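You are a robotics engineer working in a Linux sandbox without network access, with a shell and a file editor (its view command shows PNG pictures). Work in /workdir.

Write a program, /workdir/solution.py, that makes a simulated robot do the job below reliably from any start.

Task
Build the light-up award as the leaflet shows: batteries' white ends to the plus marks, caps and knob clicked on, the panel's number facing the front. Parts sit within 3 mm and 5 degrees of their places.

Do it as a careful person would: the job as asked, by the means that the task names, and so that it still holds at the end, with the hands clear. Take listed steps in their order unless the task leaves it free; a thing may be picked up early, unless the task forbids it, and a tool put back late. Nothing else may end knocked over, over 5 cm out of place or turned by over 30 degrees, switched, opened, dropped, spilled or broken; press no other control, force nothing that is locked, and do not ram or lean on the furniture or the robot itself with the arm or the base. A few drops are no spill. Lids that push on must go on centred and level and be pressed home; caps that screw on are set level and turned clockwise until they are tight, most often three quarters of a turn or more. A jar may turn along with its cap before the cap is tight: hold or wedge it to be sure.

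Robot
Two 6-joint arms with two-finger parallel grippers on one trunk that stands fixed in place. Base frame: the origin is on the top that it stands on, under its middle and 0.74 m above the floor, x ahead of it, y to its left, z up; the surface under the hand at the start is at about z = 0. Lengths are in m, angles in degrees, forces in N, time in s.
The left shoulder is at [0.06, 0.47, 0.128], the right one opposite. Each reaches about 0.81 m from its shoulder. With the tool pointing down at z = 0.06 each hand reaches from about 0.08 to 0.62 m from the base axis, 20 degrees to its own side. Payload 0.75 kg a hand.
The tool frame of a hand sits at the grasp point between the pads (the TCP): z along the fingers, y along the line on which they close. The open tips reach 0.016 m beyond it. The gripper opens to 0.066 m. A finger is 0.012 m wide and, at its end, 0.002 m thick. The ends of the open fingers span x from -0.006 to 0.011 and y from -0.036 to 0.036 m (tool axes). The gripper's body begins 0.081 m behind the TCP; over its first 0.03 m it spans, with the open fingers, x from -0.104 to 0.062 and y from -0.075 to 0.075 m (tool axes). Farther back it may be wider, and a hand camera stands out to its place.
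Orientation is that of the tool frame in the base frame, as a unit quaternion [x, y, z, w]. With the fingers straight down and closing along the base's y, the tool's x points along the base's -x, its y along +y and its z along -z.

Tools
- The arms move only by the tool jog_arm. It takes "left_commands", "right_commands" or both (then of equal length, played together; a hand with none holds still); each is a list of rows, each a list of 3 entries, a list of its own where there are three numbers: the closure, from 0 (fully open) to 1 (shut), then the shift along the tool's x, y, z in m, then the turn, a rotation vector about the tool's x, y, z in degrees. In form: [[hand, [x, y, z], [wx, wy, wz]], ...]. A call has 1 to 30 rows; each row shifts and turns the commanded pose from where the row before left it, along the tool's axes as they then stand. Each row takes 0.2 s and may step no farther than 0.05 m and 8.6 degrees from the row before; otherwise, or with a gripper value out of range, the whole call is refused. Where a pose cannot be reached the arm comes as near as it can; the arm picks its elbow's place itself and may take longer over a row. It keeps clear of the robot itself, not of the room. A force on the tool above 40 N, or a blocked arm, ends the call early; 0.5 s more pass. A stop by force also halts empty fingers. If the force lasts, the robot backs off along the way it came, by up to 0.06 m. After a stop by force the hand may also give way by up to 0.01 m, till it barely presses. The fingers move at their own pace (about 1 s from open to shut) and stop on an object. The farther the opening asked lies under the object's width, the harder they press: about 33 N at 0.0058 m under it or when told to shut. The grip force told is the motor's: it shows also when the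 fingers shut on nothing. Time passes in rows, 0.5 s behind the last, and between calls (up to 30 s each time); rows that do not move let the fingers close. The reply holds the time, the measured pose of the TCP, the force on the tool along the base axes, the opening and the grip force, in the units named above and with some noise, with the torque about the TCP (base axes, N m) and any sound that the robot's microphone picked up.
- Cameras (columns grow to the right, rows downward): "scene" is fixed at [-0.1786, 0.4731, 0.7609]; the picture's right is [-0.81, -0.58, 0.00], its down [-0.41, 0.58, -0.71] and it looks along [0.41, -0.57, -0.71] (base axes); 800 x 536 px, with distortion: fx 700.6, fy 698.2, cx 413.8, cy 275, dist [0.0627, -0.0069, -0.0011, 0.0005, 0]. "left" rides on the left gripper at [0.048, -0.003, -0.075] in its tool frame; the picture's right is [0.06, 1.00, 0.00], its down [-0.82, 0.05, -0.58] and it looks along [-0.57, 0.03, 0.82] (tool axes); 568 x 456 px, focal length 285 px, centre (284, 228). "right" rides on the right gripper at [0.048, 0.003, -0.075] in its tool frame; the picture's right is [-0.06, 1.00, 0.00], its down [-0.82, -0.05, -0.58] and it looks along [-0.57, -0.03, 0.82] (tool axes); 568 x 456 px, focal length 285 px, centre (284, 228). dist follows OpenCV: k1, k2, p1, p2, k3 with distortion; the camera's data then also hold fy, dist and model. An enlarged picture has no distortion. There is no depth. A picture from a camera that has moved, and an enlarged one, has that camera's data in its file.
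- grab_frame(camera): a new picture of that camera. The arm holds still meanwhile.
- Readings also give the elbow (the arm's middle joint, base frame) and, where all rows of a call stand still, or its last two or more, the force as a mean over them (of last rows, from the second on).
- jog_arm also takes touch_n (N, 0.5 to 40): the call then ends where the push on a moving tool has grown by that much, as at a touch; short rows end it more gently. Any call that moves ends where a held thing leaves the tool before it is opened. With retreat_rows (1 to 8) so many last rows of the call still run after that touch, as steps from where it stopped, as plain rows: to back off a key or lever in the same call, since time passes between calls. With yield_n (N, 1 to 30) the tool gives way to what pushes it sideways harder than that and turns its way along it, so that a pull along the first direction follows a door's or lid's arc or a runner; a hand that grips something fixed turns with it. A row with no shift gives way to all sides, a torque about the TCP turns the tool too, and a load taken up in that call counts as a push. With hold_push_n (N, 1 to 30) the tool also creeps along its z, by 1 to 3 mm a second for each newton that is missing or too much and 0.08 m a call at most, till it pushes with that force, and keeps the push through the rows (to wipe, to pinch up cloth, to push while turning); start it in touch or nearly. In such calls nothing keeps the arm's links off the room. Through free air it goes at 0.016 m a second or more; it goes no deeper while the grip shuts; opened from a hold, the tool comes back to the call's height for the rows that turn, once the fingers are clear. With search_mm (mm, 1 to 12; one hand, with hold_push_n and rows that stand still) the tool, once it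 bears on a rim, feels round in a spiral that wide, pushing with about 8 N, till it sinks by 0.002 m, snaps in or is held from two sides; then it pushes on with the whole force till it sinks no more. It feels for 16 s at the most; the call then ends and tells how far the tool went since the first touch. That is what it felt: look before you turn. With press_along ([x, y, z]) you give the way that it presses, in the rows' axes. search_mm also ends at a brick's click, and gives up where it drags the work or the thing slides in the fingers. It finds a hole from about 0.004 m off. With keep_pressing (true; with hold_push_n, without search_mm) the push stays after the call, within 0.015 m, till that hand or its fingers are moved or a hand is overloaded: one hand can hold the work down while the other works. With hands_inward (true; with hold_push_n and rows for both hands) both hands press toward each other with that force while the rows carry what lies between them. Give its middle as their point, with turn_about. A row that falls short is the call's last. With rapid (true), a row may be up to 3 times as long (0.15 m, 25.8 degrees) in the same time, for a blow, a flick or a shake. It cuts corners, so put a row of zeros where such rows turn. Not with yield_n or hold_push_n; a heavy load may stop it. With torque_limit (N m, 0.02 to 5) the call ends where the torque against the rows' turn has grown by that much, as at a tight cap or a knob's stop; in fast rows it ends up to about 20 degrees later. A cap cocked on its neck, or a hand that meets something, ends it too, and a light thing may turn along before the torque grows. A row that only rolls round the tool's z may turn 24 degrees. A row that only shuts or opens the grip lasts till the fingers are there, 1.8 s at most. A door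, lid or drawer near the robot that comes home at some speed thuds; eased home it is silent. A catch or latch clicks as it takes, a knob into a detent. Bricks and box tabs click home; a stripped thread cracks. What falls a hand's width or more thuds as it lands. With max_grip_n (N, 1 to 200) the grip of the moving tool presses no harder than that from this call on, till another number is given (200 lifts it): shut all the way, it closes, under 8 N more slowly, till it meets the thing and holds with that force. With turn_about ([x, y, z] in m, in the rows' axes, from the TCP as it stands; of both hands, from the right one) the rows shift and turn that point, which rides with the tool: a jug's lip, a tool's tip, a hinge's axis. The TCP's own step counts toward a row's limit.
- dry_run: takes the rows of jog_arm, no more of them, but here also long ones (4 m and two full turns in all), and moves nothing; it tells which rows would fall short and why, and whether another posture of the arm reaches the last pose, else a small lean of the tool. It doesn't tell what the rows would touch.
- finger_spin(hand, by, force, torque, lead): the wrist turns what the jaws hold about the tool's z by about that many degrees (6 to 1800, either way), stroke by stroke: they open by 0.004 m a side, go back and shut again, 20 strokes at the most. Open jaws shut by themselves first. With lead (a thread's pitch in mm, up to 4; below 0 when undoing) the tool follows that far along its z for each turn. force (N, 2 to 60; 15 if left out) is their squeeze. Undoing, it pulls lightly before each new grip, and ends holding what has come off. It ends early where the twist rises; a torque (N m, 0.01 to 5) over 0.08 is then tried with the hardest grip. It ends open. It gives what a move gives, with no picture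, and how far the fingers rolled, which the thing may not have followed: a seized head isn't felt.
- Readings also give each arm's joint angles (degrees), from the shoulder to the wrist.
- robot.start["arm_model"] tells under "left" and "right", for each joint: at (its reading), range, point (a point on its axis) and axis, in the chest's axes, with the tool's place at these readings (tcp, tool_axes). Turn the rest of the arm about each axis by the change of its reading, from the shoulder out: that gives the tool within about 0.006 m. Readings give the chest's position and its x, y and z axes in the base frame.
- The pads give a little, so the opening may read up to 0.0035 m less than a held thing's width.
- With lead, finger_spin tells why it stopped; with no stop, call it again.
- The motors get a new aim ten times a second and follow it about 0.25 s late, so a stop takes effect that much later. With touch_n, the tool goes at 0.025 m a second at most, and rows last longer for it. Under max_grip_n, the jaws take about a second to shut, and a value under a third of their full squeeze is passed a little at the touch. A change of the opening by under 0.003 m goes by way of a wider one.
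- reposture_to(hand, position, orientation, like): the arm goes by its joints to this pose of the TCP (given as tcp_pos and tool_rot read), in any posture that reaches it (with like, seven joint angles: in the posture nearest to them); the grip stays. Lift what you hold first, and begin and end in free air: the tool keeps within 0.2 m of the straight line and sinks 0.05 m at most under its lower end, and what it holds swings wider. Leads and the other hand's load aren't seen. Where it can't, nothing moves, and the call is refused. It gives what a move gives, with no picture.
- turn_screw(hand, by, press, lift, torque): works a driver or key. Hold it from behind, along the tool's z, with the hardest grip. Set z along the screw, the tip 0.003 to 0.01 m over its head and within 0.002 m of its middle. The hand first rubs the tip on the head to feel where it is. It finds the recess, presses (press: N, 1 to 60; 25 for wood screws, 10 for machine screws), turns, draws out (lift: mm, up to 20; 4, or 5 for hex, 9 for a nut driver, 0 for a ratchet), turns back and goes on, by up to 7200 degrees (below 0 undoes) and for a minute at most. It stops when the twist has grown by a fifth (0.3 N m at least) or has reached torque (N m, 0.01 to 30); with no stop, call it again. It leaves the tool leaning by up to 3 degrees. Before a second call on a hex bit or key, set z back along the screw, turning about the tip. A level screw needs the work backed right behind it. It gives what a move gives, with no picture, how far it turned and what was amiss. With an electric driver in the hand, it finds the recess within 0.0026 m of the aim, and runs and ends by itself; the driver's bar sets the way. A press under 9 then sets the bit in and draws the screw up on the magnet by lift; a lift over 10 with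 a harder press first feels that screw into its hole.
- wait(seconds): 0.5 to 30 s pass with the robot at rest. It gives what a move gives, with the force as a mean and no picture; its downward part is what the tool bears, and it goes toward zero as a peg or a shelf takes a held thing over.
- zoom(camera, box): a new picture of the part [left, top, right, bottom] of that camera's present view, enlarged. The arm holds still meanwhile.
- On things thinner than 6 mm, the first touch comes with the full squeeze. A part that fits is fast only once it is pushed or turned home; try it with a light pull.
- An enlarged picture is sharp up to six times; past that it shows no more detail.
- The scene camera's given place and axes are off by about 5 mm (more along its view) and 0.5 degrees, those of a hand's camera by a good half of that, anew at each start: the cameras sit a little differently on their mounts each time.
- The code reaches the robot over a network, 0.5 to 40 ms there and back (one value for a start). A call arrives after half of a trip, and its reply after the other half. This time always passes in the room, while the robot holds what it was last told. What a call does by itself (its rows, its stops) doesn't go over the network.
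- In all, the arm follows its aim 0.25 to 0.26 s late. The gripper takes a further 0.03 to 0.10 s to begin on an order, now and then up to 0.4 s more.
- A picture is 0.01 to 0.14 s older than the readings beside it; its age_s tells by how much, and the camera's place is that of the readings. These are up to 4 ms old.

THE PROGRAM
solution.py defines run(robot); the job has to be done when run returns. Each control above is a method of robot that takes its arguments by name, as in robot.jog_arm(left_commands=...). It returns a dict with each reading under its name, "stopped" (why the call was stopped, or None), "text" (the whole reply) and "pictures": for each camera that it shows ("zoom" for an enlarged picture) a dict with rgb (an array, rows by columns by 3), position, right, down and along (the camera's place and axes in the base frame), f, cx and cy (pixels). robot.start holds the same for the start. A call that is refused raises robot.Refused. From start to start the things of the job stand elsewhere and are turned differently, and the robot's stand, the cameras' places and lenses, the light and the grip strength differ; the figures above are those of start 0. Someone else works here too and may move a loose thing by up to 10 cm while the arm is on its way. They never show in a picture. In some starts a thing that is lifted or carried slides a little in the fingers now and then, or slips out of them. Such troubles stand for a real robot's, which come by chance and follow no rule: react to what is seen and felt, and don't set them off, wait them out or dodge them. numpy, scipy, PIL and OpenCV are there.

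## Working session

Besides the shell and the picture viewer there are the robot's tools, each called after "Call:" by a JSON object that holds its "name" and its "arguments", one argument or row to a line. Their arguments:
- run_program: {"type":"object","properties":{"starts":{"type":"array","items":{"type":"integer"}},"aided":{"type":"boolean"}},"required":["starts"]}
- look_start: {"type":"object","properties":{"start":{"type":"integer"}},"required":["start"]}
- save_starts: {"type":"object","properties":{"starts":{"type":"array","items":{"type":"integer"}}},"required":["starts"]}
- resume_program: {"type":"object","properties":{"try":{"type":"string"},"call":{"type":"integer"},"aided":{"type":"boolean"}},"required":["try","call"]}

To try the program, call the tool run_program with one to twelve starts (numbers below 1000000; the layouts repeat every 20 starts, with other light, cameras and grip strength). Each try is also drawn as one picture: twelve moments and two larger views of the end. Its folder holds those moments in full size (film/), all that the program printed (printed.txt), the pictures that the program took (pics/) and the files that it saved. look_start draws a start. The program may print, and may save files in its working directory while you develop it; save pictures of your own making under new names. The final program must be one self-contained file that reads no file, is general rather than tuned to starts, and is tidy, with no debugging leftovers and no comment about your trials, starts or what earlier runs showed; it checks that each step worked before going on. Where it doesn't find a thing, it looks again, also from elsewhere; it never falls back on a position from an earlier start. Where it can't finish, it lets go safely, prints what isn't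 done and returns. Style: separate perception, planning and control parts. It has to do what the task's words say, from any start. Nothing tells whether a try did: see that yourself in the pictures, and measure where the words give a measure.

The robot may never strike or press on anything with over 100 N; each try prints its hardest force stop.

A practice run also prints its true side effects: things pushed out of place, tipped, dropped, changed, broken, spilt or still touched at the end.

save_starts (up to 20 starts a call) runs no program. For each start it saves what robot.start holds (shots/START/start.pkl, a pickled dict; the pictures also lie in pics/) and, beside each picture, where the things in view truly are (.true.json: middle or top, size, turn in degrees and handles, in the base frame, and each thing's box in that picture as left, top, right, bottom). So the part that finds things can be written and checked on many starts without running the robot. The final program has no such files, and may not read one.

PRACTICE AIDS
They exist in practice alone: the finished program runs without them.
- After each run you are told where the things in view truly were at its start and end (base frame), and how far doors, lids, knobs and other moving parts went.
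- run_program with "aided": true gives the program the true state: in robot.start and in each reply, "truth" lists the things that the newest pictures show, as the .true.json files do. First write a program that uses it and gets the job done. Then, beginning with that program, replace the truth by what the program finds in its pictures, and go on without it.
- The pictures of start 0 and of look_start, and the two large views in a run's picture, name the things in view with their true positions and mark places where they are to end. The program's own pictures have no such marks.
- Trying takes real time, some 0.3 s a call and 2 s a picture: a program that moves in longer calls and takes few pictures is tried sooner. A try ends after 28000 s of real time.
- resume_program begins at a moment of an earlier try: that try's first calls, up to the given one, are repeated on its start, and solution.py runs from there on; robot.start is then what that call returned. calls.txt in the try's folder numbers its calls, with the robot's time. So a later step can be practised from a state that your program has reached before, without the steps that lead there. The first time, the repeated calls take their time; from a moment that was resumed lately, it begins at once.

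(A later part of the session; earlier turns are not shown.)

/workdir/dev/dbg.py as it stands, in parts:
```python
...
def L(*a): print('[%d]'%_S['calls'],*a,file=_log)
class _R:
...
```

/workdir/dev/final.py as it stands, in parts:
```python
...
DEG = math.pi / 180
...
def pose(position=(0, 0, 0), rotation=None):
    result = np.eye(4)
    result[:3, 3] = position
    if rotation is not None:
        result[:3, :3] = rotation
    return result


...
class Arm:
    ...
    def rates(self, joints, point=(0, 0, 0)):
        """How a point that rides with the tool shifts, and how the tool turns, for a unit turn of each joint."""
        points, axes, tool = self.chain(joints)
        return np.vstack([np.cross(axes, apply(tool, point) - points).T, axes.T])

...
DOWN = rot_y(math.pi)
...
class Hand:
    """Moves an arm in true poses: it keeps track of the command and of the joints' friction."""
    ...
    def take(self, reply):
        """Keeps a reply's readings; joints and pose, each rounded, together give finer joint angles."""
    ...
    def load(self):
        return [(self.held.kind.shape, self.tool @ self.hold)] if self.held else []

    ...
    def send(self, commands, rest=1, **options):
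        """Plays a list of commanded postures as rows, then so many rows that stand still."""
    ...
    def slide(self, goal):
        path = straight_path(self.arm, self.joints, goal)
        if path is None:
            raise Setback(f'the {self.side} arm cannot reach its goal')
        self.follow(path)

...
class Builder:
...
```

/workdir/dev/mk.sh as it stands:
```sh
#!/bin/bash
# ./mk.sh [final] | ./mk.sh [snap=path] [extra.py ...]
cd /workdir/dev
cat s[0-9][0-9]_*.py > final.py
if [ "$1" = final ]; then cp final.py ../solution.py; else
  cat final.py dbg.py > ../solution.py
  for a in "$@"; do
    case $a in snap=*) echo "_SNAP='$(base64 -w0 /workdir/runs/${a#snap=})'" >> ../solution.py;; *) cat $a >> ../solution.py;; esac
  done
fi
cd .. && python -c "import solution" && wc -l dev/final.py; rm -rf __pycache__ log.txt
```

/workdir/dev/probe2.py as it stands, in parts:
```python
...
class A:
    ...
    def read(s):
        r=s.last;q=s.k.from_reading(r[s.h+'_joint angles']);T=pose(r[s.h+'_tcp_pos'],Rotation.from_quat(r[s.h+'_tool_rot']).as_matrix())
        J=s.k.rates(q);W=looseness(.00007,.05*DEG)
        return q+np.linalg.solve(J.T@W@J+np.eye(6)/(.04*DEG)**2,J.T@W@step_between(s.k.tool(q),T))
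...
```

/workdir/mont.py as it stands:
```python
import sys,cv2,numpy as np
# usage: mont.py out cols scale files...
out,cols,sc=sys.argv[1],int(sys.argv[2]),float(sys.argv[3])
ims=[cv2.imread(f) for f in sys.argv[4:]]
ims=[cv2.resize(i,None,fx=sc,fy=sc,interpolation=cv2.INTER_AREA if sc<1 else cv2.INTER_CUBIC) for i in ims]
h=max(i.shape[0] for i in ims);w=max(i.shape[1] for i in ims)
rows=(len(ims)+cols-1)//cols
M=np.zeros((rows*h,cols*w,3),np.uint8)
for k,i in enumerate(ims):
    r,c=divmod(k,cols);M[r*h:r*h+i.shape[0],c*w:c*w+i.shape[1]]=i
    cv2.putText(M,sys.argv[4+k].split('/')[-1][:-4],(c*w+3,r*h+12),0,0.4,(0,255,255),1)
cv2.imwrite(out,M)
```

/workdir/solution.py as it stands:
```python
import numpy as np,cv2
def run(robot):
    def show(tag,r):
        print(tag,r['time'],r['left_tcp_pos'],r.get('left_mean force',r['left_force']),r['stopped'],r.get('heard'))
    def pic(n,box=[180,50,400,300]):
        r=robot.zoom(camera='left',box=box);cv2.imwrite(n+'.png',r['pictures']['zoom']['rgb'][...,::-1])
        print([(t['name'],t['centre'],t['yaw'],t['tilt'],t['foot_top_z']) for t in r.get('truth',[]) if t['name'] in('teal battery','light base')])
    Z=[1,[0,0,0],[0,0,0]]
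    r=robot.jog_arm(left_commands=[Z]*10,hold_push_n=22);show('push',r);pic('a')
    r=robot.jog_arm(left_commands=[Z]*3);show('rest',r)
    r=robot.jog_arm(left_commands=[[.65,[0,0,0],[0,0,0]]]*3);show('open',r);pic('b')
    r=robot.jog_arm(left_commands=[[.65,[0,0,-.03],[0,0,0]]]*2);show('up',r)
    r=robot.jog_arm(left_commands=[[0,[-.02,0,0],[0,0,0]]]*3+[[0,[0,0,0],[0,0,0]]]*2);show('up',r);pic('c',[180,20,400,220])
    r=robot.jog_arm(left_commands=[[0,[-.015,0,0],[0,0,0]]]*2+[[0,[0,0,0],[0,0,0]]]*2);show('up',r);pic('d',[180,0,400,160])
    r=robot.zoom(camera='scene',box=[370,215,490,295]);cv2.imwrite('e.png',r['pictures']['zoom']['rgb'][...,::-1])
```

View /tmp/m.png

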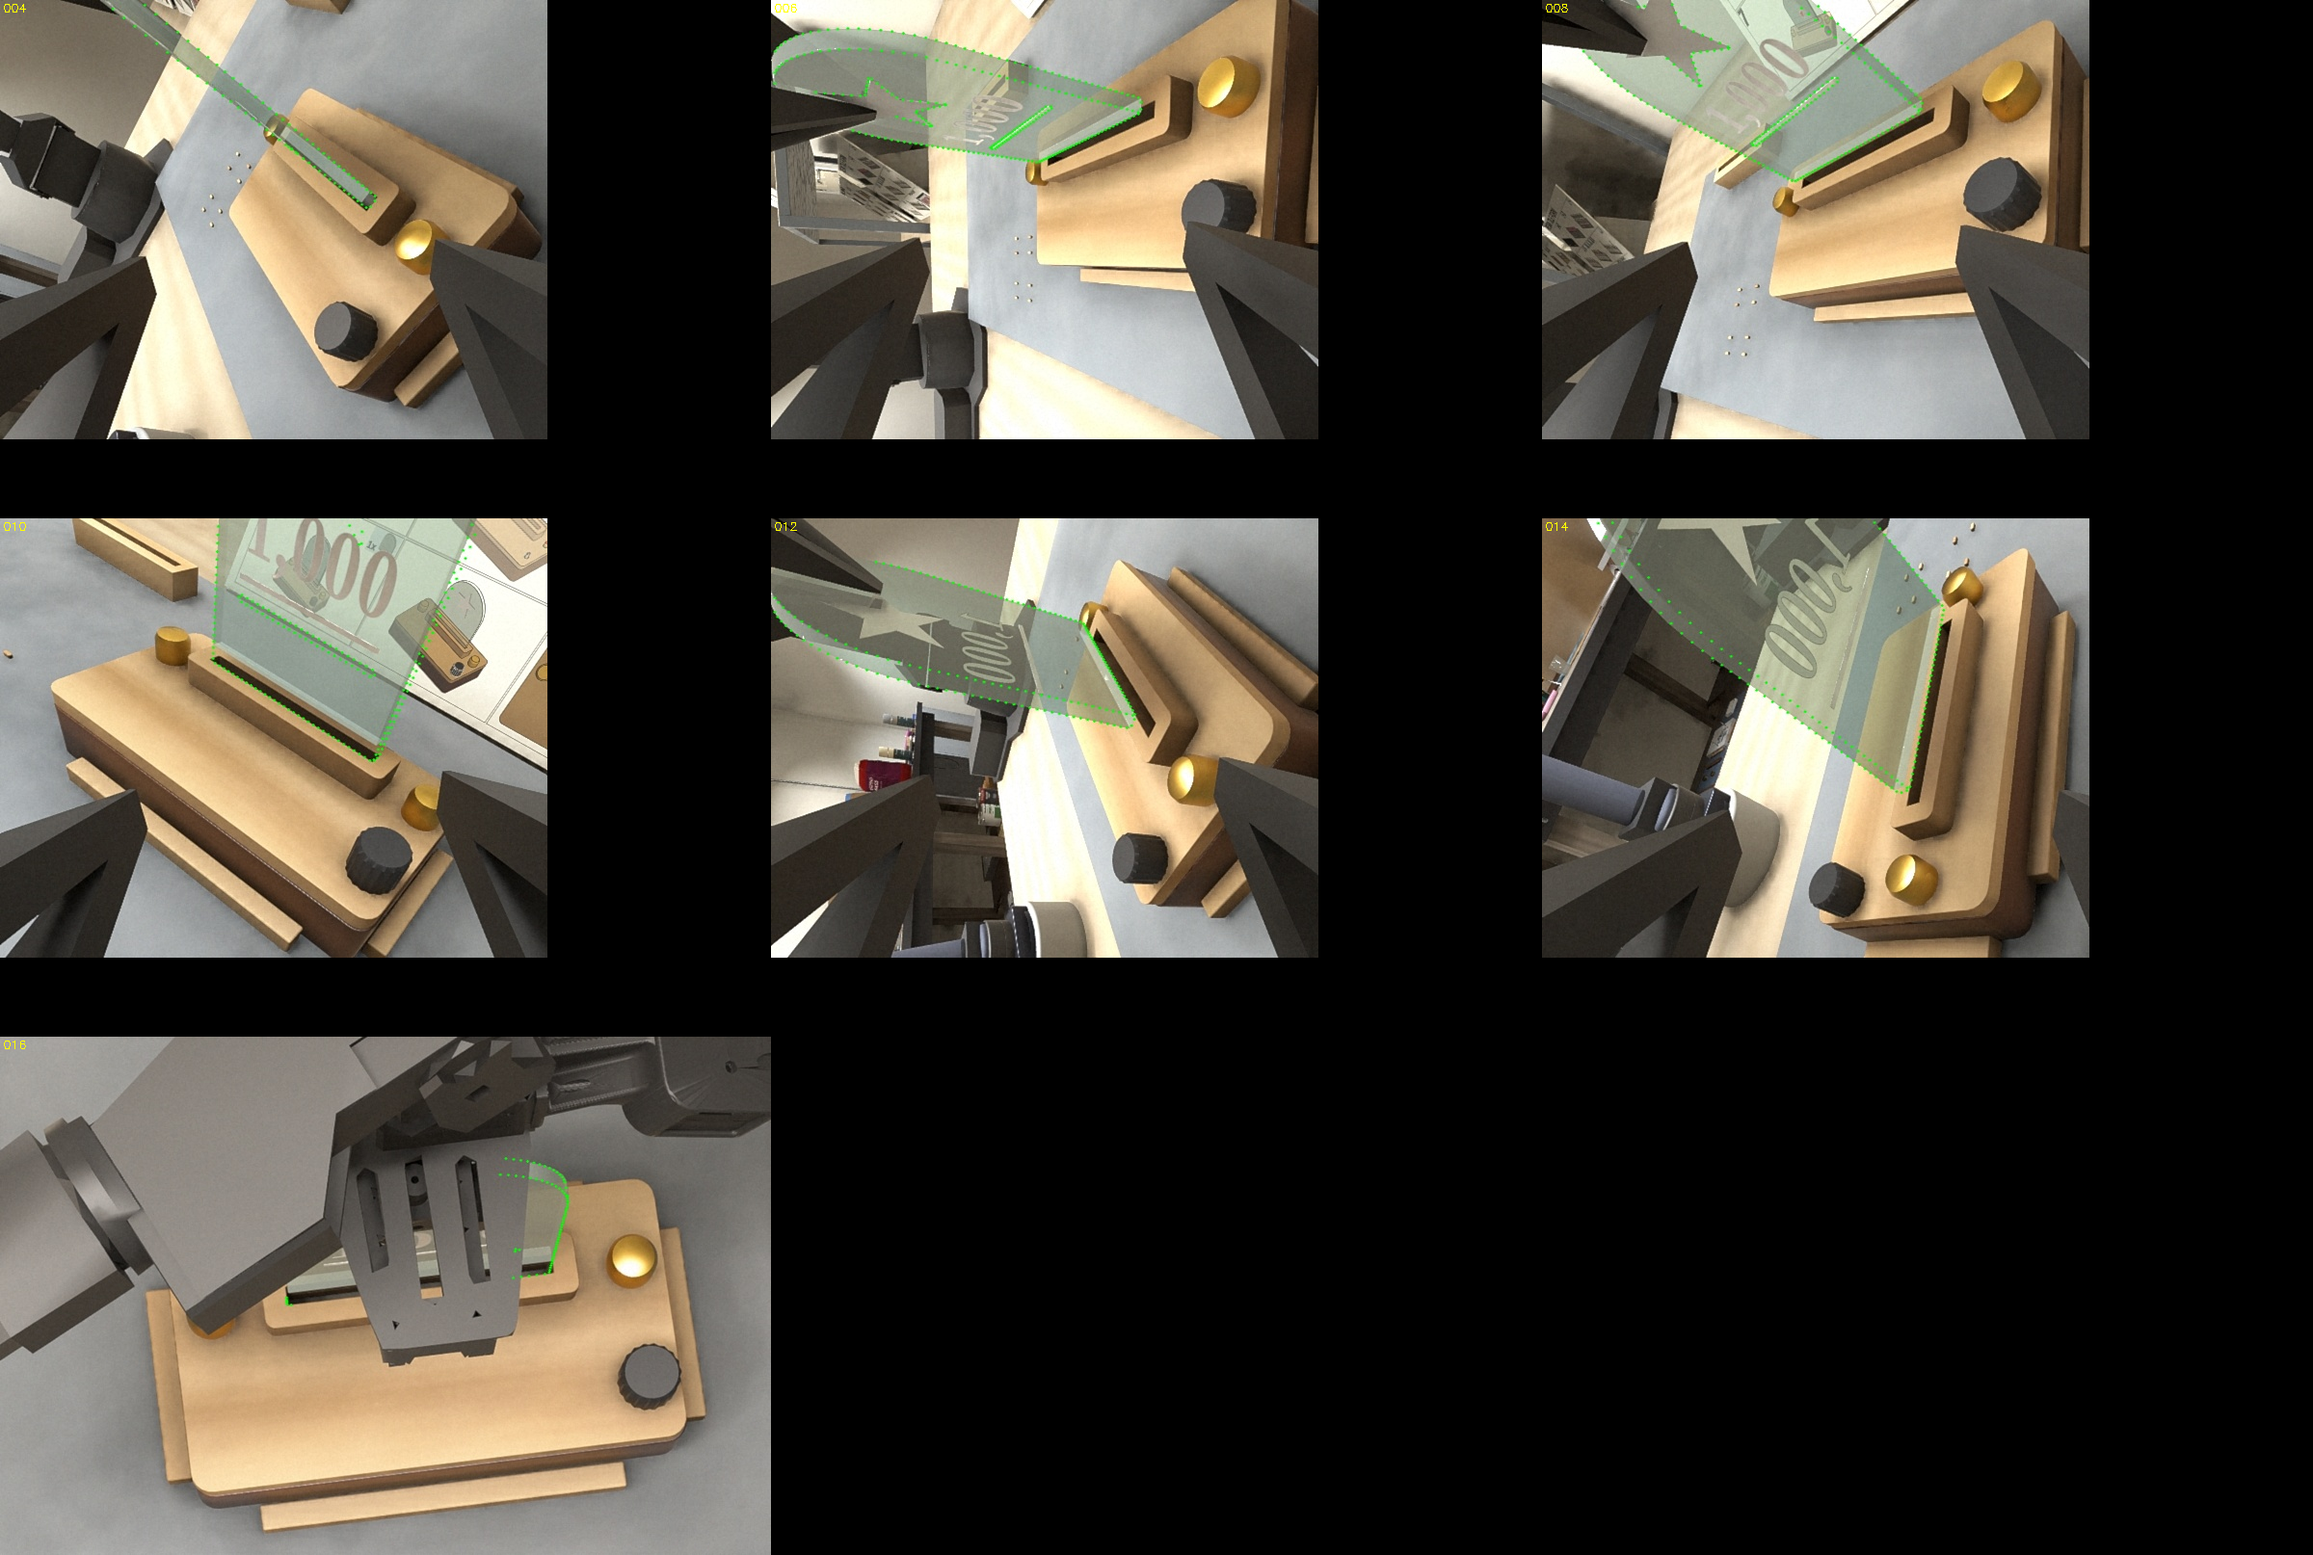

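```bash
cd /workdir; tail -25 runs/015_start103/calls.txt | cut -c1-260; ls runs/015_start103/pics | head -30; python mont.py /tmp/m.png 4 0.6 runs/015_start103/film/*.png
```

```text
428 637.6 s jog_arm
429 644.0 s jog_arm
430 644.0 s grab_frame
431 645.5 s jog_arm
432 647.0 s jog_arm
433 653.7 s jog_arm
434 656.0 s jog_arm
435 656.1 s zoom
436 663.0 s jog_arm
437 668.5 s jog_arm
438 668.6 s zoom
439 672.6 s jog_arm
440 672.6 s zoom
441 675.4 s jog_arm
442 675.5 s zoom
443 682.8 s jog_arm
444 689.3 s jog_arm
445 694.3 s jog_arm
446 694.3 s zoom
447 698.3 s jog_arm
448 698.4 s zoom
449 705.1 s jog_arm
450 706.1 s jog_arm
451 706.1 s grab_frame
452 706.2 s zoom
464_right.json
464_right.png
470_zoom.json
470_zoom.png
478_left.json
478_left.png
484_zoom.json
484_zoom.png
487_zoom.json
487_zoom.png
489_zoom.json
489_zoom.png
491_zoom.json
491_zoom.png
496_zoom.json
496_zoom.png
498_zoom.json
498_zoom.png
501_scene.json
501_scene.png
502_zoom.json
502_zoom.png
```

```bash
cd /workdir/dev; cat > e3.py <<'EOF'
_g=_R.__getattr__
def _ga(s,n):
    f=_g(s,n)
    def w(**k):
        r=f(**k)
        if 'left_tcp_pos' in r: L('       RAW',n,r['time'],r['left_tcp_pos'],r['left_joint angles'],r['left_force'])
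        return r
    return w
_R.__getattr__=_ga
EOF
./mk.sh snap=014_start103/snap_417.pkl e2.py e3.py
```

```text
1879 dev/final.py
```

Call:
{"name": "resume_program", "arguments": {
  "try": "014_start103",
  "call": 417
}}

```text
start 103: the program ran to its end; ended at 707 s after 35 calls; force stops 0; side effects: ls panel is still touched; picture: runs/016_start103/film.png
truly, at the start (base frame, m): led bar middle [0.365, 0.065, 0.023], turned 83.0 degrees; slotted cover middle [0.338, -0.319, 0.033], turned 30.0 degrees; engraved panel middle [0.392, 0.25, 0.082], turned -90.0 degrees; teal battery middle [0.134, -0.048, 0.022], turned -6.0 degrees; teal battery middle [0.175, 0.259, 0.022], turned 68.0 degrees; dome cap middle [0.174, -0.09, 0.022], turned 68.0 degrees; dome cap middle [0.192, -0.24, 0.022], turned -90.0 degrees; dimmer knob middle [0.192, -0.31, 0.023], turned -90.0 degrees; light base middle [0.257, 0.0, 0.038], turned -90.0 degrees; light kit board middle [0.277, 0.0, 0.019], turned -90.0 degrees; light-up award leaflet middle [0.558, 0.0, 0.133], turned -90.0 degrees
truly, at the end (base frame, m): led bar middle [0.277, 0.0, 0.029], turned 90.0 degrees; slotted cover middle [0.259, 0.001, 0.054], turned -90.0 degrees; engraved panel middle [0.278, 0.002, 0.142], turned -90.0 degrees; dome cap middle [0.276, -0.081, 0.058], turned 83.0 degrees; dome cap middle [0.276, 0.081, 0.058], turned 90.0 degrees; dimmer knob middle [0.23, -0.081, 0.06], turned 7.0 degrees; light base middle [0.258, 0.0, 0.038], turned -90.0 degrees; light kit board middle [0.277, 0.0, 0.019], turned -90.0 degrees; light-up award leaflet middle [0.558, 0.0, 0.133], turned -90.0 degrees
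t).build()
    ~~~~~~~~~~~~~~~~~~~~^^
  File "solution.py", line 1756, in build
    self.install(kind, seat)
    ~~~~~~~~~~~~^^^^^^^^^^^^
  File "solution.py", line 1905, in w
    r=f(*a,**k)
  File "solution.py", line 1782, in install
    self.insert(hand, thing, handling, gauge)
    ~~~~~~~~~~~^^^^^^^^^^^^^^^^^^^^^^^^^^^^^^
  File "solution.py", line 1995, in _insert
    raise KeyError
KeyError
```

```bash
cd /workdir; grep -E "RAW|SEEN|own" runs/016_start103/log.txt | cut -c1-170 | tail -36
```

```text
[418]        RAW jog_arm 619.5 [0.262, 0.4787, 0.2814] [-0.3, -28.8, 0.0, 107.0, -2.2, 101.6, 1.6] [0.4, 0.3, -0.2]
[419]        RAW jog_arm 621.9 [0.262, 0.4787, 0.2814] [-0.3, -28.8, 0.0, 107.0, -2.2, 101.6, 1.6] [0.1, -0.1, 0.1]
[420]        RAW jog_arm 623.0 [0.262, 0.4787, 0.2815] [-0.3, -28.8, 0.0, 107.0, -2.2, 101.6, 1.6] [-0.7, -0.8, -2.1]
[421]        RAW jog_arm 629.0 [0.3978, 0.2614, 0.1724] [33.0, 8.2, 0.0, 90.3, -2.6, 81.9, -55.6] [1.3, -0.7, 4.1]
[423]        RAW jog_arm 630.7 [0.396, 0.2614, 0.1526] [33.1, 8.8, 0.0, 93.4, -2.6, 78.6, -55.4] [0.6, 0.1, 2.8]
[424]        RAW jog_arm 632.1 [0.3959, 0.2607, 0.1358] [33.2, 9.8, 0.0, 95.3, -2.6, 76.0, -55.4] [2.1, -0.7, 3.6]
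[425]        RAW jog_arm 633.2 [0.3956, 0.2609, 0.1341] [33.2, 9.8, 0.0, 95.6, -2.6, 75.6, -55.4] [0.9, -0.7, 3.6]
[426]        RAW jog_arm 634.5 [0.3945, 0.2608, 0.1308] [33.5, 10.2, 0.0, 95.8, -3.0, 75.7, -55.1] [-2.7, 1.7, 0.5]
[427]        RAW jog_arm 636.0 [0.3943, 0.2605, 0.1307] [33.6, 10.2, 0.0, 95.8, -3.0, 75.7, -55.0] [0.6, -0.1, 5.2]
[428]        RAW jog_arm 637.8 [0.3934, 0.2619, 0.1682] [33.5, 8.6, 0.0, 90.6, -3.1, 82.9, -55.2] [0.0, 0.6, -5.9]
[429]        RAW jog_arm 644.2 [0.2779, 0.0095, 0.2018] [66.0, 34.8, 0.0, 43.6, -3.5, 103.0, -22.4] [-6.1, 13.3, -7.8]
[431]        RAW jog_arm 645.6 [0.2817, 0.0102, 0.1836] [65.5, 34.5, 0.0, 47.6, -3.2, 99.5, -23.2] [6.3, -15.1, 4.3]
[432]        RAW jog_arm 647.0 [0.2817, 0.0103, 0.1838] [65.5, 34.4, 0.0, 47.7, -3.2, 99.5, -23.2] [5.9, -14.3, 3.3]
[432] own [17.16  1.37 52.19  0.91  0.02 -0.09]
[433]        RAW jog_arm 653.9 [0.2822, 0.011, 0.1848] [65.4, 34.2, 0.0, 47.9, -3.1, 99.4, -23.2] [3.9, -9.7, 0.7]
[434]        RAW jog_arm 656.2 [0.2823, 0.0111, 0.1852] [65.4, 34.1, 0.0, 47.9, -3.1, 99.4, -23.2] [3.4, -8.0, 0.1]
[435] SEEN [18.6   1.37 49.17  1.05 -0.11  0.04]
[436]        RAW jog_arm 663.1 [0.2824, 0.0112, 0.1865] [65.3, 33.9, 0.0, 47.9, -3.1, 99.3, -23.2] [2.9, -6.4, 0.1]
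[437]        RAW jog_arm 668.8 [0.2823, 0.0113, 0.1875] [65.3, 33.8, 0.0, 48.0, -3.1, 99.3, -23.2] [1.8, -4.6, -0.1]
[438] SEEN [18.88  1.46 56.37  0.07 -0.07 -0.13]
[439]        RAW jog_arm 672.9 [0.2825, 0.0114, 0.1882] [65.3, 33.7, 0.0, 48.0, -3.1, 99.3, -23.2] [0.8, -4.1, -0.1]
[440] SEEN [18.82  1.33 56.81 -0.39  0.16 -0.28]
[441]        RAW jog_arm 675.8 [0.2825, 0.0115, 0.1887] [65.3, 33.7, 0.0, 48.0, -3.1, 99.3, -23.2] [0.8, -4.2, -1.3]
[442] SEEN [18.52 -0.17 49.17  0.24 -1.14  0.42]
[443]        RAW jog_arm 683.1 [0.2824, 0.0116, 0.1896] [65.3, 33.6, 0.0, 48.0, -3.1, 99.3, -23.2] [2.3, -3.3, 0.4]
[444]        RAW jog_arm 689.7 [0.2824, 0.0117, 0.1903] [65.3, 33.5, 0.0, 48.0, -3.1, 99.3, -23.2] [1.0, -3.1, -1.0]
[445]        RAW jog_arm 694.6 [0.2825, 0.0115, 0.1912] [65.3, 33.4, 0.0, 48.0, -3.1, 99.2, -23.2] [0.8, -2.2, -1.3]
[446] SEEN [19.68  0.83 59.72 -0.43 -0.35  0.21]
[447]        RAW jog_arm 698.6 [0.2825, 0.0115, 0.1915] [65.3, 33.4, 0.0, 48.0, -3.1, 99.2, -23.2] [1.1, -2.2, -0.4]
[448] SEEN [20.26 -2.57 51.54  1.04  0.88 -1.15]
[449]        RAW jog_arm 705.5 [0.2824, 0.0119, 0.1919] [65.3, 33.3, 0.0, 48.0, -3.1, 99.2, -23.2] [0.4, -1.4, -1.3]
[450]        RAW jog_arm 706.5 [0.2824, 0.0119, 0.192] [65.3, 33.3, 0.0, 48.0, -3.1, 99.2, -23.2] [1.6, -1.6, -0.6]
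[452] SEEN [17.19  0.98 50.65  0.06  2.33  0.04]
```

```bash
cd /workdir/dev; cat > e4.py <<'EOF'
def _id(b):
    out=[];rng=np.random.default_rng(2);R=b.crew.robot;H=b.crew.hands
    def rec(rep,tag):
        for h in H:
            h.take(rep);out.append((tag,h.side,rep['time'],h.command.copy(),h.reading.copy(),h.force.copy(),np.array(rep[h.side+'_ft_torque'])))
    for h,p in zip(H,([.28,.12,.2],[.3,-.35,.15])): h.slide(pose(p,DOWN))
    t=time.time()
    for k in range(12): rec(R.wait(seconds=8),'settle')
    L('wait real',time.time()-t)
    droop=[h.command-h.reading for h in H];L('droop',droop[0]/DEG,droop[1]/DEG)
    for share in (.3,.5,.7,.9,1.1,1.3):
        s=rng.choice([-1,1],6)
        for sg in (1,-1):
            for h,d in zip(H,droop):
                h.send([h.reading+d+sg*s*share*Hand.PLAY/2],rest=1)
            for k in range(4): rec(R.wait(seconds=(.5,2,4,6)[k]),share*sg)
    pickle.dump(out,open('id.pkl','wb'))
Builder.build=_id
EOF
./mk.sh e4.py
```

```text
1879 dev/final.py
```

Call:
{"name": "run_program", "arguments": {
  "starts": [103]
}}

```text
start 103: the program ran to its end; ended at 316 s after 88 calls; force stops 0; side effects: none; picture: runs/017_start103/film.png
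truly, at the start (base frame, m): led bar middle [0.365, 0.065, 0.023], turned 83.0 degrees; slotted cover middle [0.338, -0.319, 0.033], turned 30.0 degrees; engraved panel middle [0.392, 0.25, 0.082], turned -90.0 degrees; teal battery middle [0.134, -0.048, 0.022], turned -6.0 degrees; teal battery middle [0.175, 0.259, 0.022], turned 68.0 degrees; dome cap middle [0.174, -0.09, 0.022], turned 68.0 degrees; dome cap middle [0.192, -0.24, 0.022], turned -90.0 degrees; dimmer knob middle [0.192, -0.31, 0.023], turned -90.0 degrees; light base middle [0.257, 0.0, 0.038], turned -90.0 degrees; light kit board middle [0.277, 0.0, 0.019], turned -90.0 degrees; light-up award leaflet middle [0.558, 0.0, 0.133], turned -90.0 degrees
truly, at the end (base frame, m): led bar middle [0.365, 0.065, 0.023], turned 83.0 degrees; slotted cover middle [0.338, -0.319, 0.033], turned 30.0 degrees; engraved panel middle [0.392, 0.25, 0.082], turned -90.0 degrees; teal battery middle [0.134, -0.048, 0.022], turned -6.0 degrees; teal battery middle [0.175, 0.259, 0.022], turned 68.0 degrees; dome cap middle [0.174, -0.09, 0.022], turned 68.0 degrees; dome cap middle [0.192, -0.24, 0.022], turned -90.0 degrees; dimmer knob middle [0.192, -0.31, 0.023], turned -90.0 degrees; light base middle [0.257, 0.0, 0.038], turned -90.0 degrees; light kit board middle [0.277, 0.0, 0.019], turned -90.0 degrees; light-up award leaflet middle [0.558, 0.0, 0.133], turned -90.0 degrees
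```

```bash
cd /workdir; grep -E "wait|droop" runs/017_start103/log.txt; cat > dev/t50.py <<'EOF'
import pickle,numpy as np,sys
np.set_printoptions(precision=2,suppress=True,linewidth=200)
o=pickle.load(open(sys.argv[1],'rb'));D=np.pi/180
for side in('left','right'):
    r=[x for x in o if x[1]==side];q0=r[11][4];d=r[11][3]-r[11][4]
    for x in r if side=='left' else r[:12]: print(x[0],x[2],'u',(x[3]-d-x[4])/D,'q',(x[4]-q0)/D)
EOF
python dev/t50.py runs/017_start103/id.pkl
```

```text
[16] wait real 68.89994359016418
[16] droop [ 0.14 -0.2  -0.14 -0.59  0.27 -0.01] [ 0.62  0.31 -0.36 -0.78  0.07  0.62]
settle 24.2 u [-0.02  0.36 -0.02  0.02  0.03 -0.05] q [ 0.02 -0.36  0.02 -0.02 -0.03  0.05]
settle 32.7 u [ 0.01  0.28  0.03 -0.    0.01 -0.04] q [-0.01 -0.28 -0.03  0.   -0.01  0.04]
settle 41.2 u [ 0.04  0.25 -0.    0.01  0.02 -0.03] q [-0.04 -0.25  0.   -0.01 -0.02  0.03]
settle 49.8 u [ 0.05  0.2   0.01  0.01  0.02 -0.03] q [-0.05 -0.2  -0.01 -0.01 -0.02  0.03]
settle 58.3 u [ 0.01  0.13 -0.   -0.02  0.04 -0.04] q [-0.01 -0.13  0.    0.02 -0.04  0.04]
settle 66.8 u [ 0.01  0.09 -0.   -0.02  0.03 -0.04] q [-0.01 -0.09  0.    0.02 -0.03  0.04]
settle 75.4 u [ 0.    0.05  0.    0.01  0.03 -0.04] q [-0.   -0.05 -0.   -0.01 -0.03  0.04]
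settle 83.9 u [ 0.01  0.08 -0.01  0.01  0.02 -0.04] q [-0.01 -0.08  0.01 -0.01 -0.02  0.04]
settle 92.4 u [ 0.01  0.04 -0.   -0.01  0.01 -0.04] q [-0.01 -0.04  0.    0.01 -0.01  0.04]
settle 101.0 u [-0.    0.03 -0.01  0.    0.01 -0.  ] q [ 0.   -0.03  0.01 -0.   -0.01  0.  ]
settle 109.5 u [ 0.    0.01  0.01 -0.   -0.   -0.  ] q [-0.   -0.01 -0.01  0.    0.    0.  ]
settle 118.0 u [0. 0. 0. 0. 0. 0.] q [0. 0. 0. 0. 0. 0.]
0.3 121.0 u [ 0.05 -0.3  -0.09 -0.06 -0.09  0.06] q [-0.   -0.02 -0.01  0.    0.01  0.  ]
0.3 123.5 u [ 0.03 -0.26 -0.11 -0.08 -0.03  0.06] q [ 0.01 -0.05  0.01  0.02 -0.05  0.  ]
0.3 128.0 u [ 0.01 -0.24 -0.11 -0.06  0.02  0.05] q [ 0.03 -0.08  0.01 -0.   -0.1   0.01]
0.3 134.6 u [ 0.01 -0.23 -0.07 -0.04  0.05  0.05] q [ 0.03 -0.08 -0.04 -0.02 -0.14  0.01]
-0.3 137.5 u [-0.03  0.32  0.07  0.07  0.08 -0.06] q [ 0.02 -0.08 -0.   -0.03 -0.13  0.01]
-0.3 140.0 u [-0.03  0.31  0.02  0.04  0.09 -0.05] q [ 0.02 -0.08  0.05 -0.01 -0.14  0.01]
-0.3 144.6 u [-0.03  0.3  -0.06  0.04  0.08 -0.05] q [ 0.02 -0.07  0.13 -0.01 -0.14  0.01]
-0.3 151.1 u [-0.03  0.23 -0.04  0.06  0.04 -0.05] q [ 0.02  0.    0.11 -0.02 -0.1   0.01]
0.5 154.0 u [ 0.06 -0.51 -0.15  0.   -0.04  0.22] q [-0.12 -0.02  0.08  0.08  0.08 -0.11]
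0.5 156.6 u [ 0.08 -0.49 -0.07 -0.   -0.12  0.28] q [-0.14 -0.03  0.    0.08  0.15 -0.18]
0.5 161.1 u [ 0.09 -0.44  0.01  0.   -0.19  0.29] q [-0.15 -0.08 -0.07  0.08  0.23 -0.18]
0.5 167.6 u [ 0.11 -0.42  0.16 -0.   -0.24  0.29] q [-0.16 -0.1  -0.22  0.08  0.28 -0.19]
-0.5 170.5 u [ 0.07  0.49  0.17  0.06 -0.13  0.11] q [-0.16 -0.06 -0.22 -0.08  0.27 -0.39]
-0.5 173.1 u [ 0.06  0.5   0.09  0.06 -0.15  0.1 ] q [-0.15 -0.07 -0.14 -0.07  0.29 -0.39]
-0.5 177.6 u [ 0.04  0.42  0.09  0.07 -0.14  0.1 ] q [-0.13  0.   -0.14 -0.08  0.28 -0.38]
-0.5 184.1 u [ 0.14  0.33  0.08 -0.01 -0.14  0.13] q [-0.23  0.1  -0.13 -0.01  0.28 -0.42]
0.7 187.1 u [ 0.09 -0.71  0.34  0.   -0.5   0.06] q [-0.21  0.08 -0.23 -0.15  0.97 -0.62]
0.7 189.6 u [ 0.08 -0.69  0.39 -0.01 -0.5   0.06] q [-0.2   0.05 -0.28 -0.13  0.98 -0.62]
0.7 194.1 u [ 0.01 -0.62  0.38  0.04 -0.52  0.03] q [-0.13 -0.01 -0.27 -0.19  0.99 -0.59]
0.7 200.7 u [ 0.   -0.56  0.38  0.04 -0.53  0.03] q [-0.13 -0.08 -0.27 -0.19  1.   -0.59]
-0.7 203.6 u [-0.05  0.48 -0.01  0.14 -0.27  0.22] q [-0.18  0.17 -0.5  -0.18  1.08 -0.67]
-0.7 206.1 u [-0.04  0.47  0.07  0.12 -0.28  0.23] q [-0.19  0.19 -0.58 -0.17  1.09 -0.67]
-0.7 210.7 u [-0.02  0.42  0.14  0.13 -0.28  0.23] q [-0.21  0.24 -0.66 -0.18  1.09 -0.68]
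-0.7 217.2 u [ 0.    0.3   0.29  0.08 -0.33  0.24] q [-0.23  0.36 -0.8  -0.13  1.14 -0.69]
0.9 220.1 u [-0.01  0.6  -0.11  0.18 -0.31 -0.07] q [-0.36  0.7  -1.01 -0.13  1.2  -0.8 ]
0.9 222.7 u [ 0.04  0.57 -0.03  0.19 -0.27 -0.05] q [-0.41  0.73 -1.09 -0.14  1.16 -0.82]
0.9 227.2 u [ 0.06  0.5   0.1   0.17 -0.28 -0.04] q [-0.43  0.8  -1.22 -0.12  1.17 -0.83]
0.9 233.7 u [ 0.08  0.42  0.22  0.18 -0.3  -0.03] q [-0.45  0.88 -1.34 -0.13  1.19 -0.84]
-0.9 236.6 u [ 0.08 -0.9   0.27 -0.1  -0.18  0.16] q [-0.4   0.84 -1.29 -0.21  1.61 -0.82]
-0.9 239.2 u [ 0.09 -0.87  0.22 -0.09 -0.16  0.16] q [-0.41  0.8  -1.24 -0.21  1.59 -0.82]
-0.9 243.7 u [ 0.11 -0.76  0.08 -0.06 -0.07  0.17] q [-0.42  0.69 -1.11 -0.24  1.51 -0.82]
-0.9 250.2 u [ 0.13 -0.65  0.03 -0.09 -0.05  0.18] q [-0.45  0.59 -1.05 -0.22  1.48 -0.83]
1.1 253.2 u [ 0.18 -1.11  0.35  0.16  0.04  0.02] q [-0.47  0.54 -1.02 -0.16  1.75 -1.07]
1.1 255.7 u [ 0.18 -1.08  0.36  0.16 -0.05  0.01] q [-0.46  0.51 -1.03 -0.15  1.83 -1.07]
1.1 260.2 u [ 0.16 -0.98  0.31  0.09 -0.09  0.  ] q [-0.44  0.41 -0.98 -0.08  1.88 -1.06]
1.1 266.8 u [ 0.13 -0.88  0.34  0.08 -0.19 -0.  ] q [-0.42  0.31 -1.01 -0.07  1.97 -1.05]
-1.1 269.7 u [ 0.07  0.49 -0.21  0.01 -0.25  0.1 ] q [-0.65  0.98 -1.18 -0.3   1.92 -0.93]
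-1.1 272.2 u [ 0.07  0.49 -0.15  0.   -0.21  0.1 ] q [-0.65  0.98 -1.25 -0.3   1.88 -0.93]
-1.1 276.8 u [ 0.08  0.44 -0.07  0.02 -0.18  0.16] q [-0.66  1.03 -1.33 -0.32  1.85 -0.99]
-1.1 283.3 u [ 0.1   0.34 -0.03  0.03 -0.13  0.17] q [-0.68  1.12 -1.37 -0.32  1.8  -1.  ]
1.3 286.2 u [0.01 0.78 0.18 0.14 0.18 0.25] q [-0.88  1.71 -1.09 -0.2   1.98 -0.99]
1.3 288.8 u [0.08 0.67 0.12 0.11 0.13 0.24] q [-0.96  1.82 -1.03 -0.17  2.03 -0.98]
1.3 293.3 u [0.06 0.65 0.04 0.09 0.09 0.23] q [-0.93  1.83 -0.95 -0.15  2.07 -0.97]
1.3 299.8 u [0.08 0.51 0.03 0.12 0.04 0.24] q [-0.95  1.98 -0.95 -0.18  2.12 -0.98]
-1.3 302.7 u [ 0.14 -1.12 -0.3  -0.07 -0.31  0.14] q [-0.89  1.74 -1.1  -0.37  2.07 -1.37]
-1.3 305.3 u [ 0.11 -1.06 -0.2  -0.03 -0.32  0.13] q [-0.87  1.68 -1.2  -0.4   2.08 -1.36]
-1.3 309.8 u [ 0.13 -0.92 -0.11 -0.04 -0.33  0.13] q [-0.88  1.54 -1.29 -0.4   2.09 -1.37]
-1.3 316.3 u [ 0.12 -0.84 -0.02 -0.04 -0.3   0.13] q [-0.88  1.45 -1.38 -0.4   2.06 -1.37]
settle 24.2 u [-0.04 -0.8   0.16  0.06 -0.14 -0.08] q [ 0.04  0.8  -0.16 -0.06  0.14  0.08]
settle 32.7 u [ 0.   -0.65  0.09  0.02 -0.1  -0.11] q [-0.    0.65 -0.09 -0.02  0.1   0.11]
settle 41.2 u [ 0.05 -0.53  0.08 -0.01 -0.08  0.02] q [-0.05  0.53 -0.08  0.01  0.08 -0.02]
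settle 49.8 u [ 0.02 -0.44  0.05  0.01 -0.07  0.01] q [-0.02  0.44 -0.05 -0.01  0.07 -0.01]
settle 58.3 u [ 0.01 -0.3   0.02 -0.01 -0.08  0.  ] q [-0.01  0.3  -0.02  0.01  0.08 -0.  ]
settle 66.8 u [-0.   -0.23  0.02  0.   -0.06  0.  ] q [ 0.    0.23 -0.02 -0.    0.06 -0.  ]
settle 75.4 u [-0.02 -0.13  0.   -0.01 -0.04 -0.01] q [ 0.02  0.13 -0.    0.01  0.04  0.01]
settle 83.9 u [ 0.01 -0.08 -0.   -0.04 -0.01 -0.04] q [-0.01  0.08  0.    0.04  0.01  0.04]
settle 92.4 u [ 0.01 -0.03 -0.01 -0.04 -0.01 -0.04] q [-0.01  0.03  0.01  0.04  0.01  0.04]
settle 101.0 u [-0.   -0.01 -0.01 -0.03  0.   -0.04] q [ 0.    0.01  0.01  0.03 -0.    0.04]
settle 109.5 u [ 0.01 -0.01 -0.01 -0.02  0.01 -0.04] q [-0.01  0.01  0.01  0.02 -0.01  0.04]
settle 118.0 u [0. 0. 0. 0. 0. 0.] q [0. 0. 0. 0. 0. 0.]
```

```bash
cd /workdir/dev; cat > t51.py <<'EOF'
exec(open('/workdir/dev/ld.py').read())
o=pickle.load(open('/workdir/runs/017_start103/id.pkl','rb'));D=np.pi/180
L,arms,V=load(103,False)
for side,a in zip(('left','right'),arms):
    r=[x for x in o if x[1]==side];q0=r[11][4];c0=r[11][3]
    for x in r[::1] if side=='left' else []:
        tau=-a.rates(x[4]).T@np.r_[x[5],x[6]]
        print(x[0],x[2],'c',(x[3]-c0)/D,'q',(x[4]-q0)/D,'tau',tau)
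EOF
python t51.py | sed -n '1,3p;11,60p'
```

```text
settle 24.2 c [0. 0. 0. 0. 0. 0.] q [ 0.02 -0.36  0.02 -0.02 -0.03  0.05] tau [-0.06 -0.04 -0.83  0.   -0.58 -0.01]
settle 32.7 c [0. 0. 0. 0. 0. 0.] q [-0.01 -0.28 -0.03  0.   -0.01  0.04] tau [-0.07  0.05 -0.48 -0.02 -0.4   0.02]
settle 41.2 c [0. 0. 0. 0. 0. 0.] q [-0.04 -0.25  0.   -0.01 -0.02  0.03] tau [-0.04  0.13 -0.27  0.04 -0.26  0.01]
settle 109.5 c [0. 0. 0. 0. 0. 0.] q [-0.   -0.01 -0.01  0.    0.    0.  ] tau [ 0.06  0.01 -0.09  0.05 -0.09 -0.02]
settle 118.0 c [0. 0. 0. 0. 0. 0.] q [0. 0. 0. 0. 0. 0.] tau [-0.04  0.02 -0.07 -0.01 -0.08  0.03]
0.3 121.0 c [ 0.04 -0.31 -0.11 -0.06 -0.08  0.06] q [-0.   -0.02 -0.01  0.    0.01  0.  ] tau [ 0.11 -0.08  0.23 -0.02  0.07 -0.01]
0.3 123.5 c [ 0.04 -0.31 -0.11 -0.06 -0.08  0.06] q [ 0.01 -0.05  0.01  0.02 -0.05  0.  ] tau [ 0.03 -0.1   0.22 -0.05  0.07  0.04]
0.3 128.0 c [ 0.04 -0.31 -0.11 -0.06 -0.08  0.06] q [ 0.03 -0.08  0.01 -0.   -0.1   0.01] tau [ 0.06  0.02  0.26 -0.    0.1   0.01]
0.3 134.6 c [ 0.04 -0.31 -0.11 -0.06 -0.08  0.06] q [ 0.03 -0.08 -0.04 -0.02 -0.14  0.01] tau [ 0.02 -0.01  0.25 -0.08  0.13  0.01]
-0.3 137.5 c [-0.01  0.23  0.07  0.04 -0.05 -0.05] q [ 0.02 -0.08 -0.   -0.03 -0.13  0.01] tau [-0.01  0.47  0.42  0.04  0.05  0.02]
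-0.3 140.0 c [-0.01  0.23  0.07  0.04 -0.05 -0.05] q [ 0.02 -0.08  0.05 -0.01 -0.14  0.01] tau [-0.04  0.34  0.24  0.02  0.01  0.01]
-0.3 144.6 c [-0.01  0.23  0.07  0.04 -0.05 -0.05] q [ 0.02 -0.07  0.13 -0.01 -0.14  0.01] tau [ 0.04  0.29  0.07  0.06 -0.09 -0.02]
-0.3 151.1 c [-0.01  0.23  0.07  0.04 -0.05 -0.05] q [ 0.02  0.    0.11 -0.02 -0.1   0.01] tau [ 0.02  0.19 -0.01  0.06 -0.09 -0.01]
0.5 154.0 c [-0.05 -0.52 -0.06  0.08  0.04  0.11] q [-0.12 -0.02  0.08  0.08  0.08 -0.11] tau [-0.19 -0.66 -0.65  0.01  0.04  0.02]
0.5 156.6 c [-0.05 -0.52 -0.06  0.08  0.04  0.11] q [-0.14 -0.03  0.    0.08  0.15 -0.18] tau [-0.04 -0.74 -0.91  0.03 -0.12 -0.03]
0.5 161.1 c [-0.05 -0.52 -0.06  0.08  0.04  0.11] q [-0.15 -0.08 -0.07  0.08  0.23 -0.18] tau [-0.04 -0.45 -0.42  0.04  0.09  0.  ]
0.5 167.6 c [-0.05 -0.52 -0.06  0.08  0.04  0.11] q [-0.16 -0.1  -0.22  0.08  0.28 -0.19] tau [-0.03 -0.37 -0.18  0.01  0.15  0.02]
-0.5 170.5 c [-0.09  0.43 -0.05 -0.02  0.14 -0.29] q [-0.16 -0.06 -0.22 -0.08  0.27 -0.39] tau [ 0.    0.21 -0.61 -0.05 -0.51  0.01]
-0.5 173.1 c [-0.09  0.43 -0.05 -0.02  0.14 -0.29] q [-0.15 -0.07 -0.14 -0.07  0.29 -0.39] tau [ 0.06  0.26 -0.58 -0.03 -0.52 -0.02]
-0.5 177.6 c [-0.09  0.43 -0.05 -0.02  0.14 -0.29] q [-0.13  0.   -0.14 -0.08  0.28 -0.38] tau [-0.12  0.36 -0.07 -0.02 -0.31 -0.01]
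-0.5 184.1 c [-0.09  0.43 -0.05 -0.02  0.14 -0.29] q [-0.23  0.1  -0.13 -0.01  0.28 -0.42] tau [-0.07  0.26 -0.11 -0.03 -0.27 -0.  ]
0.7 187.1 c [-0.12 -0.64  0.11 -0.15  0.47 -0.56] q [-0.21  0.08 -0.23 -0.15  0.97 -0.62] tau [ 0.18 -1.02 -1.62  0.03 -0.54 -0.03]
0.7 189.6 c [-0.12 -0.64  0.11 -0.15  0.47 -0.56] q [-0.2   0.05 -0.28 -0.13  0.98 -0.62] tau [ 0.15 -0.59 -0.35 -0.    0.06 -0.03]
0.7 194.1 c [-0.12 -0.64  0.11 -0.15  0.47 -0.56] q [-0.13 -0.01 -0.27 -0.19  0.99 -0.59] tau [ 0.13 -0.2   0.41  0.01  0.44 -0.02]
0.7 200.7 c [-0.12 -0.64  0.11 -0.15  0.47 -0.56] q [-0.13 -0.08 -0.27 -0.19  1.   -0.59] tau [ 0.07 -0.2   0.36  0.03  0.37 -0.03]
-0.7 203.6 c [-0.23  0.65 -0.51 -0.05  0.81 -0.45] q [-0.18  0.17 -0.5  -0.18  1.08 -0.67] tau [-0.17 -0.48 -2.01 -0.04 -1.21 -0.  ]
-0.7 206.1 c [-0.23  0.65 -0.51 -0.05  0.81 -0.45] q [-0.19  0.19 -0.58 -0.17  1.09 -0.67] tau [-0.12 -0.28 -1.65 -0.03 -1.06 -0.02]
-0.7 210.7 c [-0.23  0.65 -0.51 -0.05  0.81 -0.45] q [-0.21  0.24 -0.66 -0.18  1.09 -0.68] tau [-0.07 -0.07 -1.19 -0.04 -0.78 -0.03]
-0.7 217.2 c [-0.23  0.65 -0.51 -0.05  0.81 -0.45] q [-0.23  0.36 -0.8  -0.13  1.14 -0.69] tau [-0.06 -0.09 -1.02 -0.01 -0.69 -0.02]
0.9 220.1 c [-0.37  1.3  -1.12  0.05  0.89 -0.87] q [-0.36  0.7  -1.01 -0.13  1.2  -0.8 ] tau [-0.15 -0.81 -2.6  -0.07 -1.5  -0.05]
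0.9 222.7 c [-0.37  1.3  -1.12  0.05  0.89 -0.87] q [-0.41  0.73 -1.09 -0.14  1.16 -0.82] tau [-0.11 -0.56 -2.08 -0.06 -1.28 -0.04]
0.9 227.2 c [-0.37  1.3  -1.12  0.05  0.89 -0.87] q [-0.43  0.8  -1.22 -0.12  1.17 -0.83] tau [-0.03 -0.21 -1.36 -0.03 -0.93  0.  ]
0.9 233.7 c [-0.37  1.3  -1.12  0.05  0.89 -0.87] q [-0.45  0.88 -1.34 -0.13  1.19 -0.84] tau [-0.04 -0.05 -0.99 -0.01 -0.69  0.01]
-0.9 236.6 c [-0.32 -0.07 -1.02 -0.31  1.44 -0.66] q [-0.4   0.84 -1.29 -0.21  1.61 -0.82] tau [-0.18  0.21  2.05 -0.08  1.29  0.04]
-0.9 239.2 c [-0.32 -0.07 -1.02 -0.31  1.44 -0.66] q [-0.41  0.8  -1.24 -0.21  1.59 -0.82] tau [-0.04  0.14  1.7  -0.06  1.08 -0.01]
-0.9 243.7 c [-0.32 -0.07 -1.02 -0.31  1.44 -0.66] q [-0.42  0.69 -1.11 -0.24  1.51 -0.82] tau [-0.1  -0.05  1.29 -0.06  0.92  0.02]
-0.9 250.2 c [-0.32 -0.07 -1.02 -0.31  1.44 -0.66] q [-0.45  0.59 -1.05 -0.22  1.48 -0.83] tau [-0.01 -0.12  0.94 -0.03  0.71 -0.  ]
1.1 253.2 c [-0.28 -0.57 -0.67  0.    1.79 -1.05] q [-0.47  0.54 -1.02 -0.16  1.75 -1.07] tau [-0.05 -0.27  0.9   0.03  1.03  0.  ]
1.1 255.7 c [-0.28 -0.57 -0.67  0.    1.79 -1.05] q [-0.46  0.51 -1.03 -0.15  1.83 -1.07] tau [ 0.09 -0.31  0.85  0.12  0.97 -0.02]
1.1 260.2 c [-0.28 -0.57 -0.67  0.    1.79 -1.05] q [-0.44  0.41 -0.98 -0.08  1.88 -1.06] tau [ 0.07 -0.36  0.67  0.05  0.8  -0.01]
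1.1 266.8 c [-0.28 -0.57 -0.67  0.    1.79 -1.05] q [-0.42  0.31 -1.01 -0.07  1.97 -1.05] tau [ 0.05 -0.32  0.56  0.06  0.66 -0.02]
-1.1 269.7 c [-0.58  1.47 -1.4  -0.29  1.67 -0.83] q [-0.65  0.98 -1.18 -0.3   1.92 -0.93] tau [-0.16 -0.15 -1.36 -0.1  -1.11  0.01]
-1.1 272.2 c [-0.58  1.47 -1.4  -0.29  1.67 -0.83] q [-0.65  0.98 -1.25 -0.3   1.88 -0.93] tau [-0.05 -0.06 -1.17 -0.08 -0.99 -0.01]
-1.1 276.8 c [-0.58  1.47 -1.4  -0.29  1.67 -0.83] q [-0.66  1.03 -1.33 -0.32  1.85 -0.99] tau [-0.07 -0.02 -0.87 -0.1  -0.72  0.  ]
-1.1 283.3 c [-0.58  1.47 -1.4  -0.29  1.67 -0.83] q [-0.68  1.12 -1.37 -0.32  1.8  -1.  ] tau [-0.03  0.04 -0.58 -0.06 -0.53 -0.02]
1.3 286.2 c [-0.87  2.49 -0.91 -0.06  2.16 -0.74] q [-0.88  1.71 -1.09 -0.2   1.98 -0.99] tau [-0.21  1.07  1.09 -0.02  0.41  0.05]
1.3 288.8 c [-0.87  2.49 -0.91 -0.06  2.16 -0.74] q [-0.96  1.82 -1.03 -0.17  2.03 -0.98] tau [-0.09  0.84  0.61 -0.04  0.07  0.01]
1.3 293.3 c [-0.87  2.49 -0.91 -0.06  2.16 -0.74] q [-0.93  1.83 -0.95 -0.15  2.07 -0.97] tau [-0.03  0.58  0.    0.   -0.16  0.  ]
1.3 299.8 c [-0.87  2.49 -0.91 -0.06  2.16 -0.74] q [-0.95  1.98 -0.95 -0.18  2.12 -0.98] tau [ 0.04  0.24 -0.49  0.02 -0.4  -0.02]
-1.3 302.7 c [-0.75  0.62 -1.4  -0.44  1.76 -1.24] q [-0.89  1.74 -1.1  -0.37  2.07 -1.37] tau [-0.04 -1.31 -0.55  0.04  0.29 -0.02]
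-1.3 305.3 c [-0.75  0.62 -1.4  -0.44  1.76 -1.24] q [-0.87  1.68 -1.2  -0.4   2.08 -1.36] tau [-0.05 -1.17 -0.32 -0.03  0.39 -0.02]
-1.3 309.8 c [-0.75  0.62 -1.4  -0.44  1.76 -1.24] q [-0.88  1.54 -1.29 -0.4   2.09 -1.37] tau [-0.05 -0.84  0.16 -0.03  0.56  0.03]
-1.3 316.3 c [-0.75  0.62 -1.4  -0.44  1.76 -1.24] q [-0.88  1.45 -1.38 -0.4   2.06 -1.37] tau [-0.   -0.6   0.45 -0.    0.64  0.02]
```

```bash
cd /workdir/dev; cat > e4.py <<'EOF'
def _id(b):
    out=[];R=b.crew.robot;H=b.crew.hands
    def rec(rep,tag):
        for h in H:
            h.take(rep);out.append((tag,h.side,rep['time'],h.command.copy(),h.reading.copy(),h.tool,rep[h.side+'_joint angles']))
    Z=[0,[0,0,0],[0,0,0]]
    for k in range(2): rec(R.wait(seconds=8),'settle')
    for tag,rows in (('zero',[Z,Z]),('tiny',[[0,[1e-6,0,0],[0,0,0]],Z]),('z.2',[[0,[0,0,.0002],[0,0,0]],Z]),('roll.1',[[0,[0,0,0],[0,0,.1]],Z]),('x1',[[0,[.001,0,0],[0,0,0]],Z])):
        for k in range(5):
            rec(R.jog_arm(left_commands=rows),tag+'L');rec(R.jog_arm(right_commands=rows),tag+'R');rec(R.wait(seconds=2),tag)
    pickle.dump(out,open('id.pkl','wb'))
Builder.build=_id
EOF
./mk.sh e4.py
```

```text
1879 dev/final.py
```

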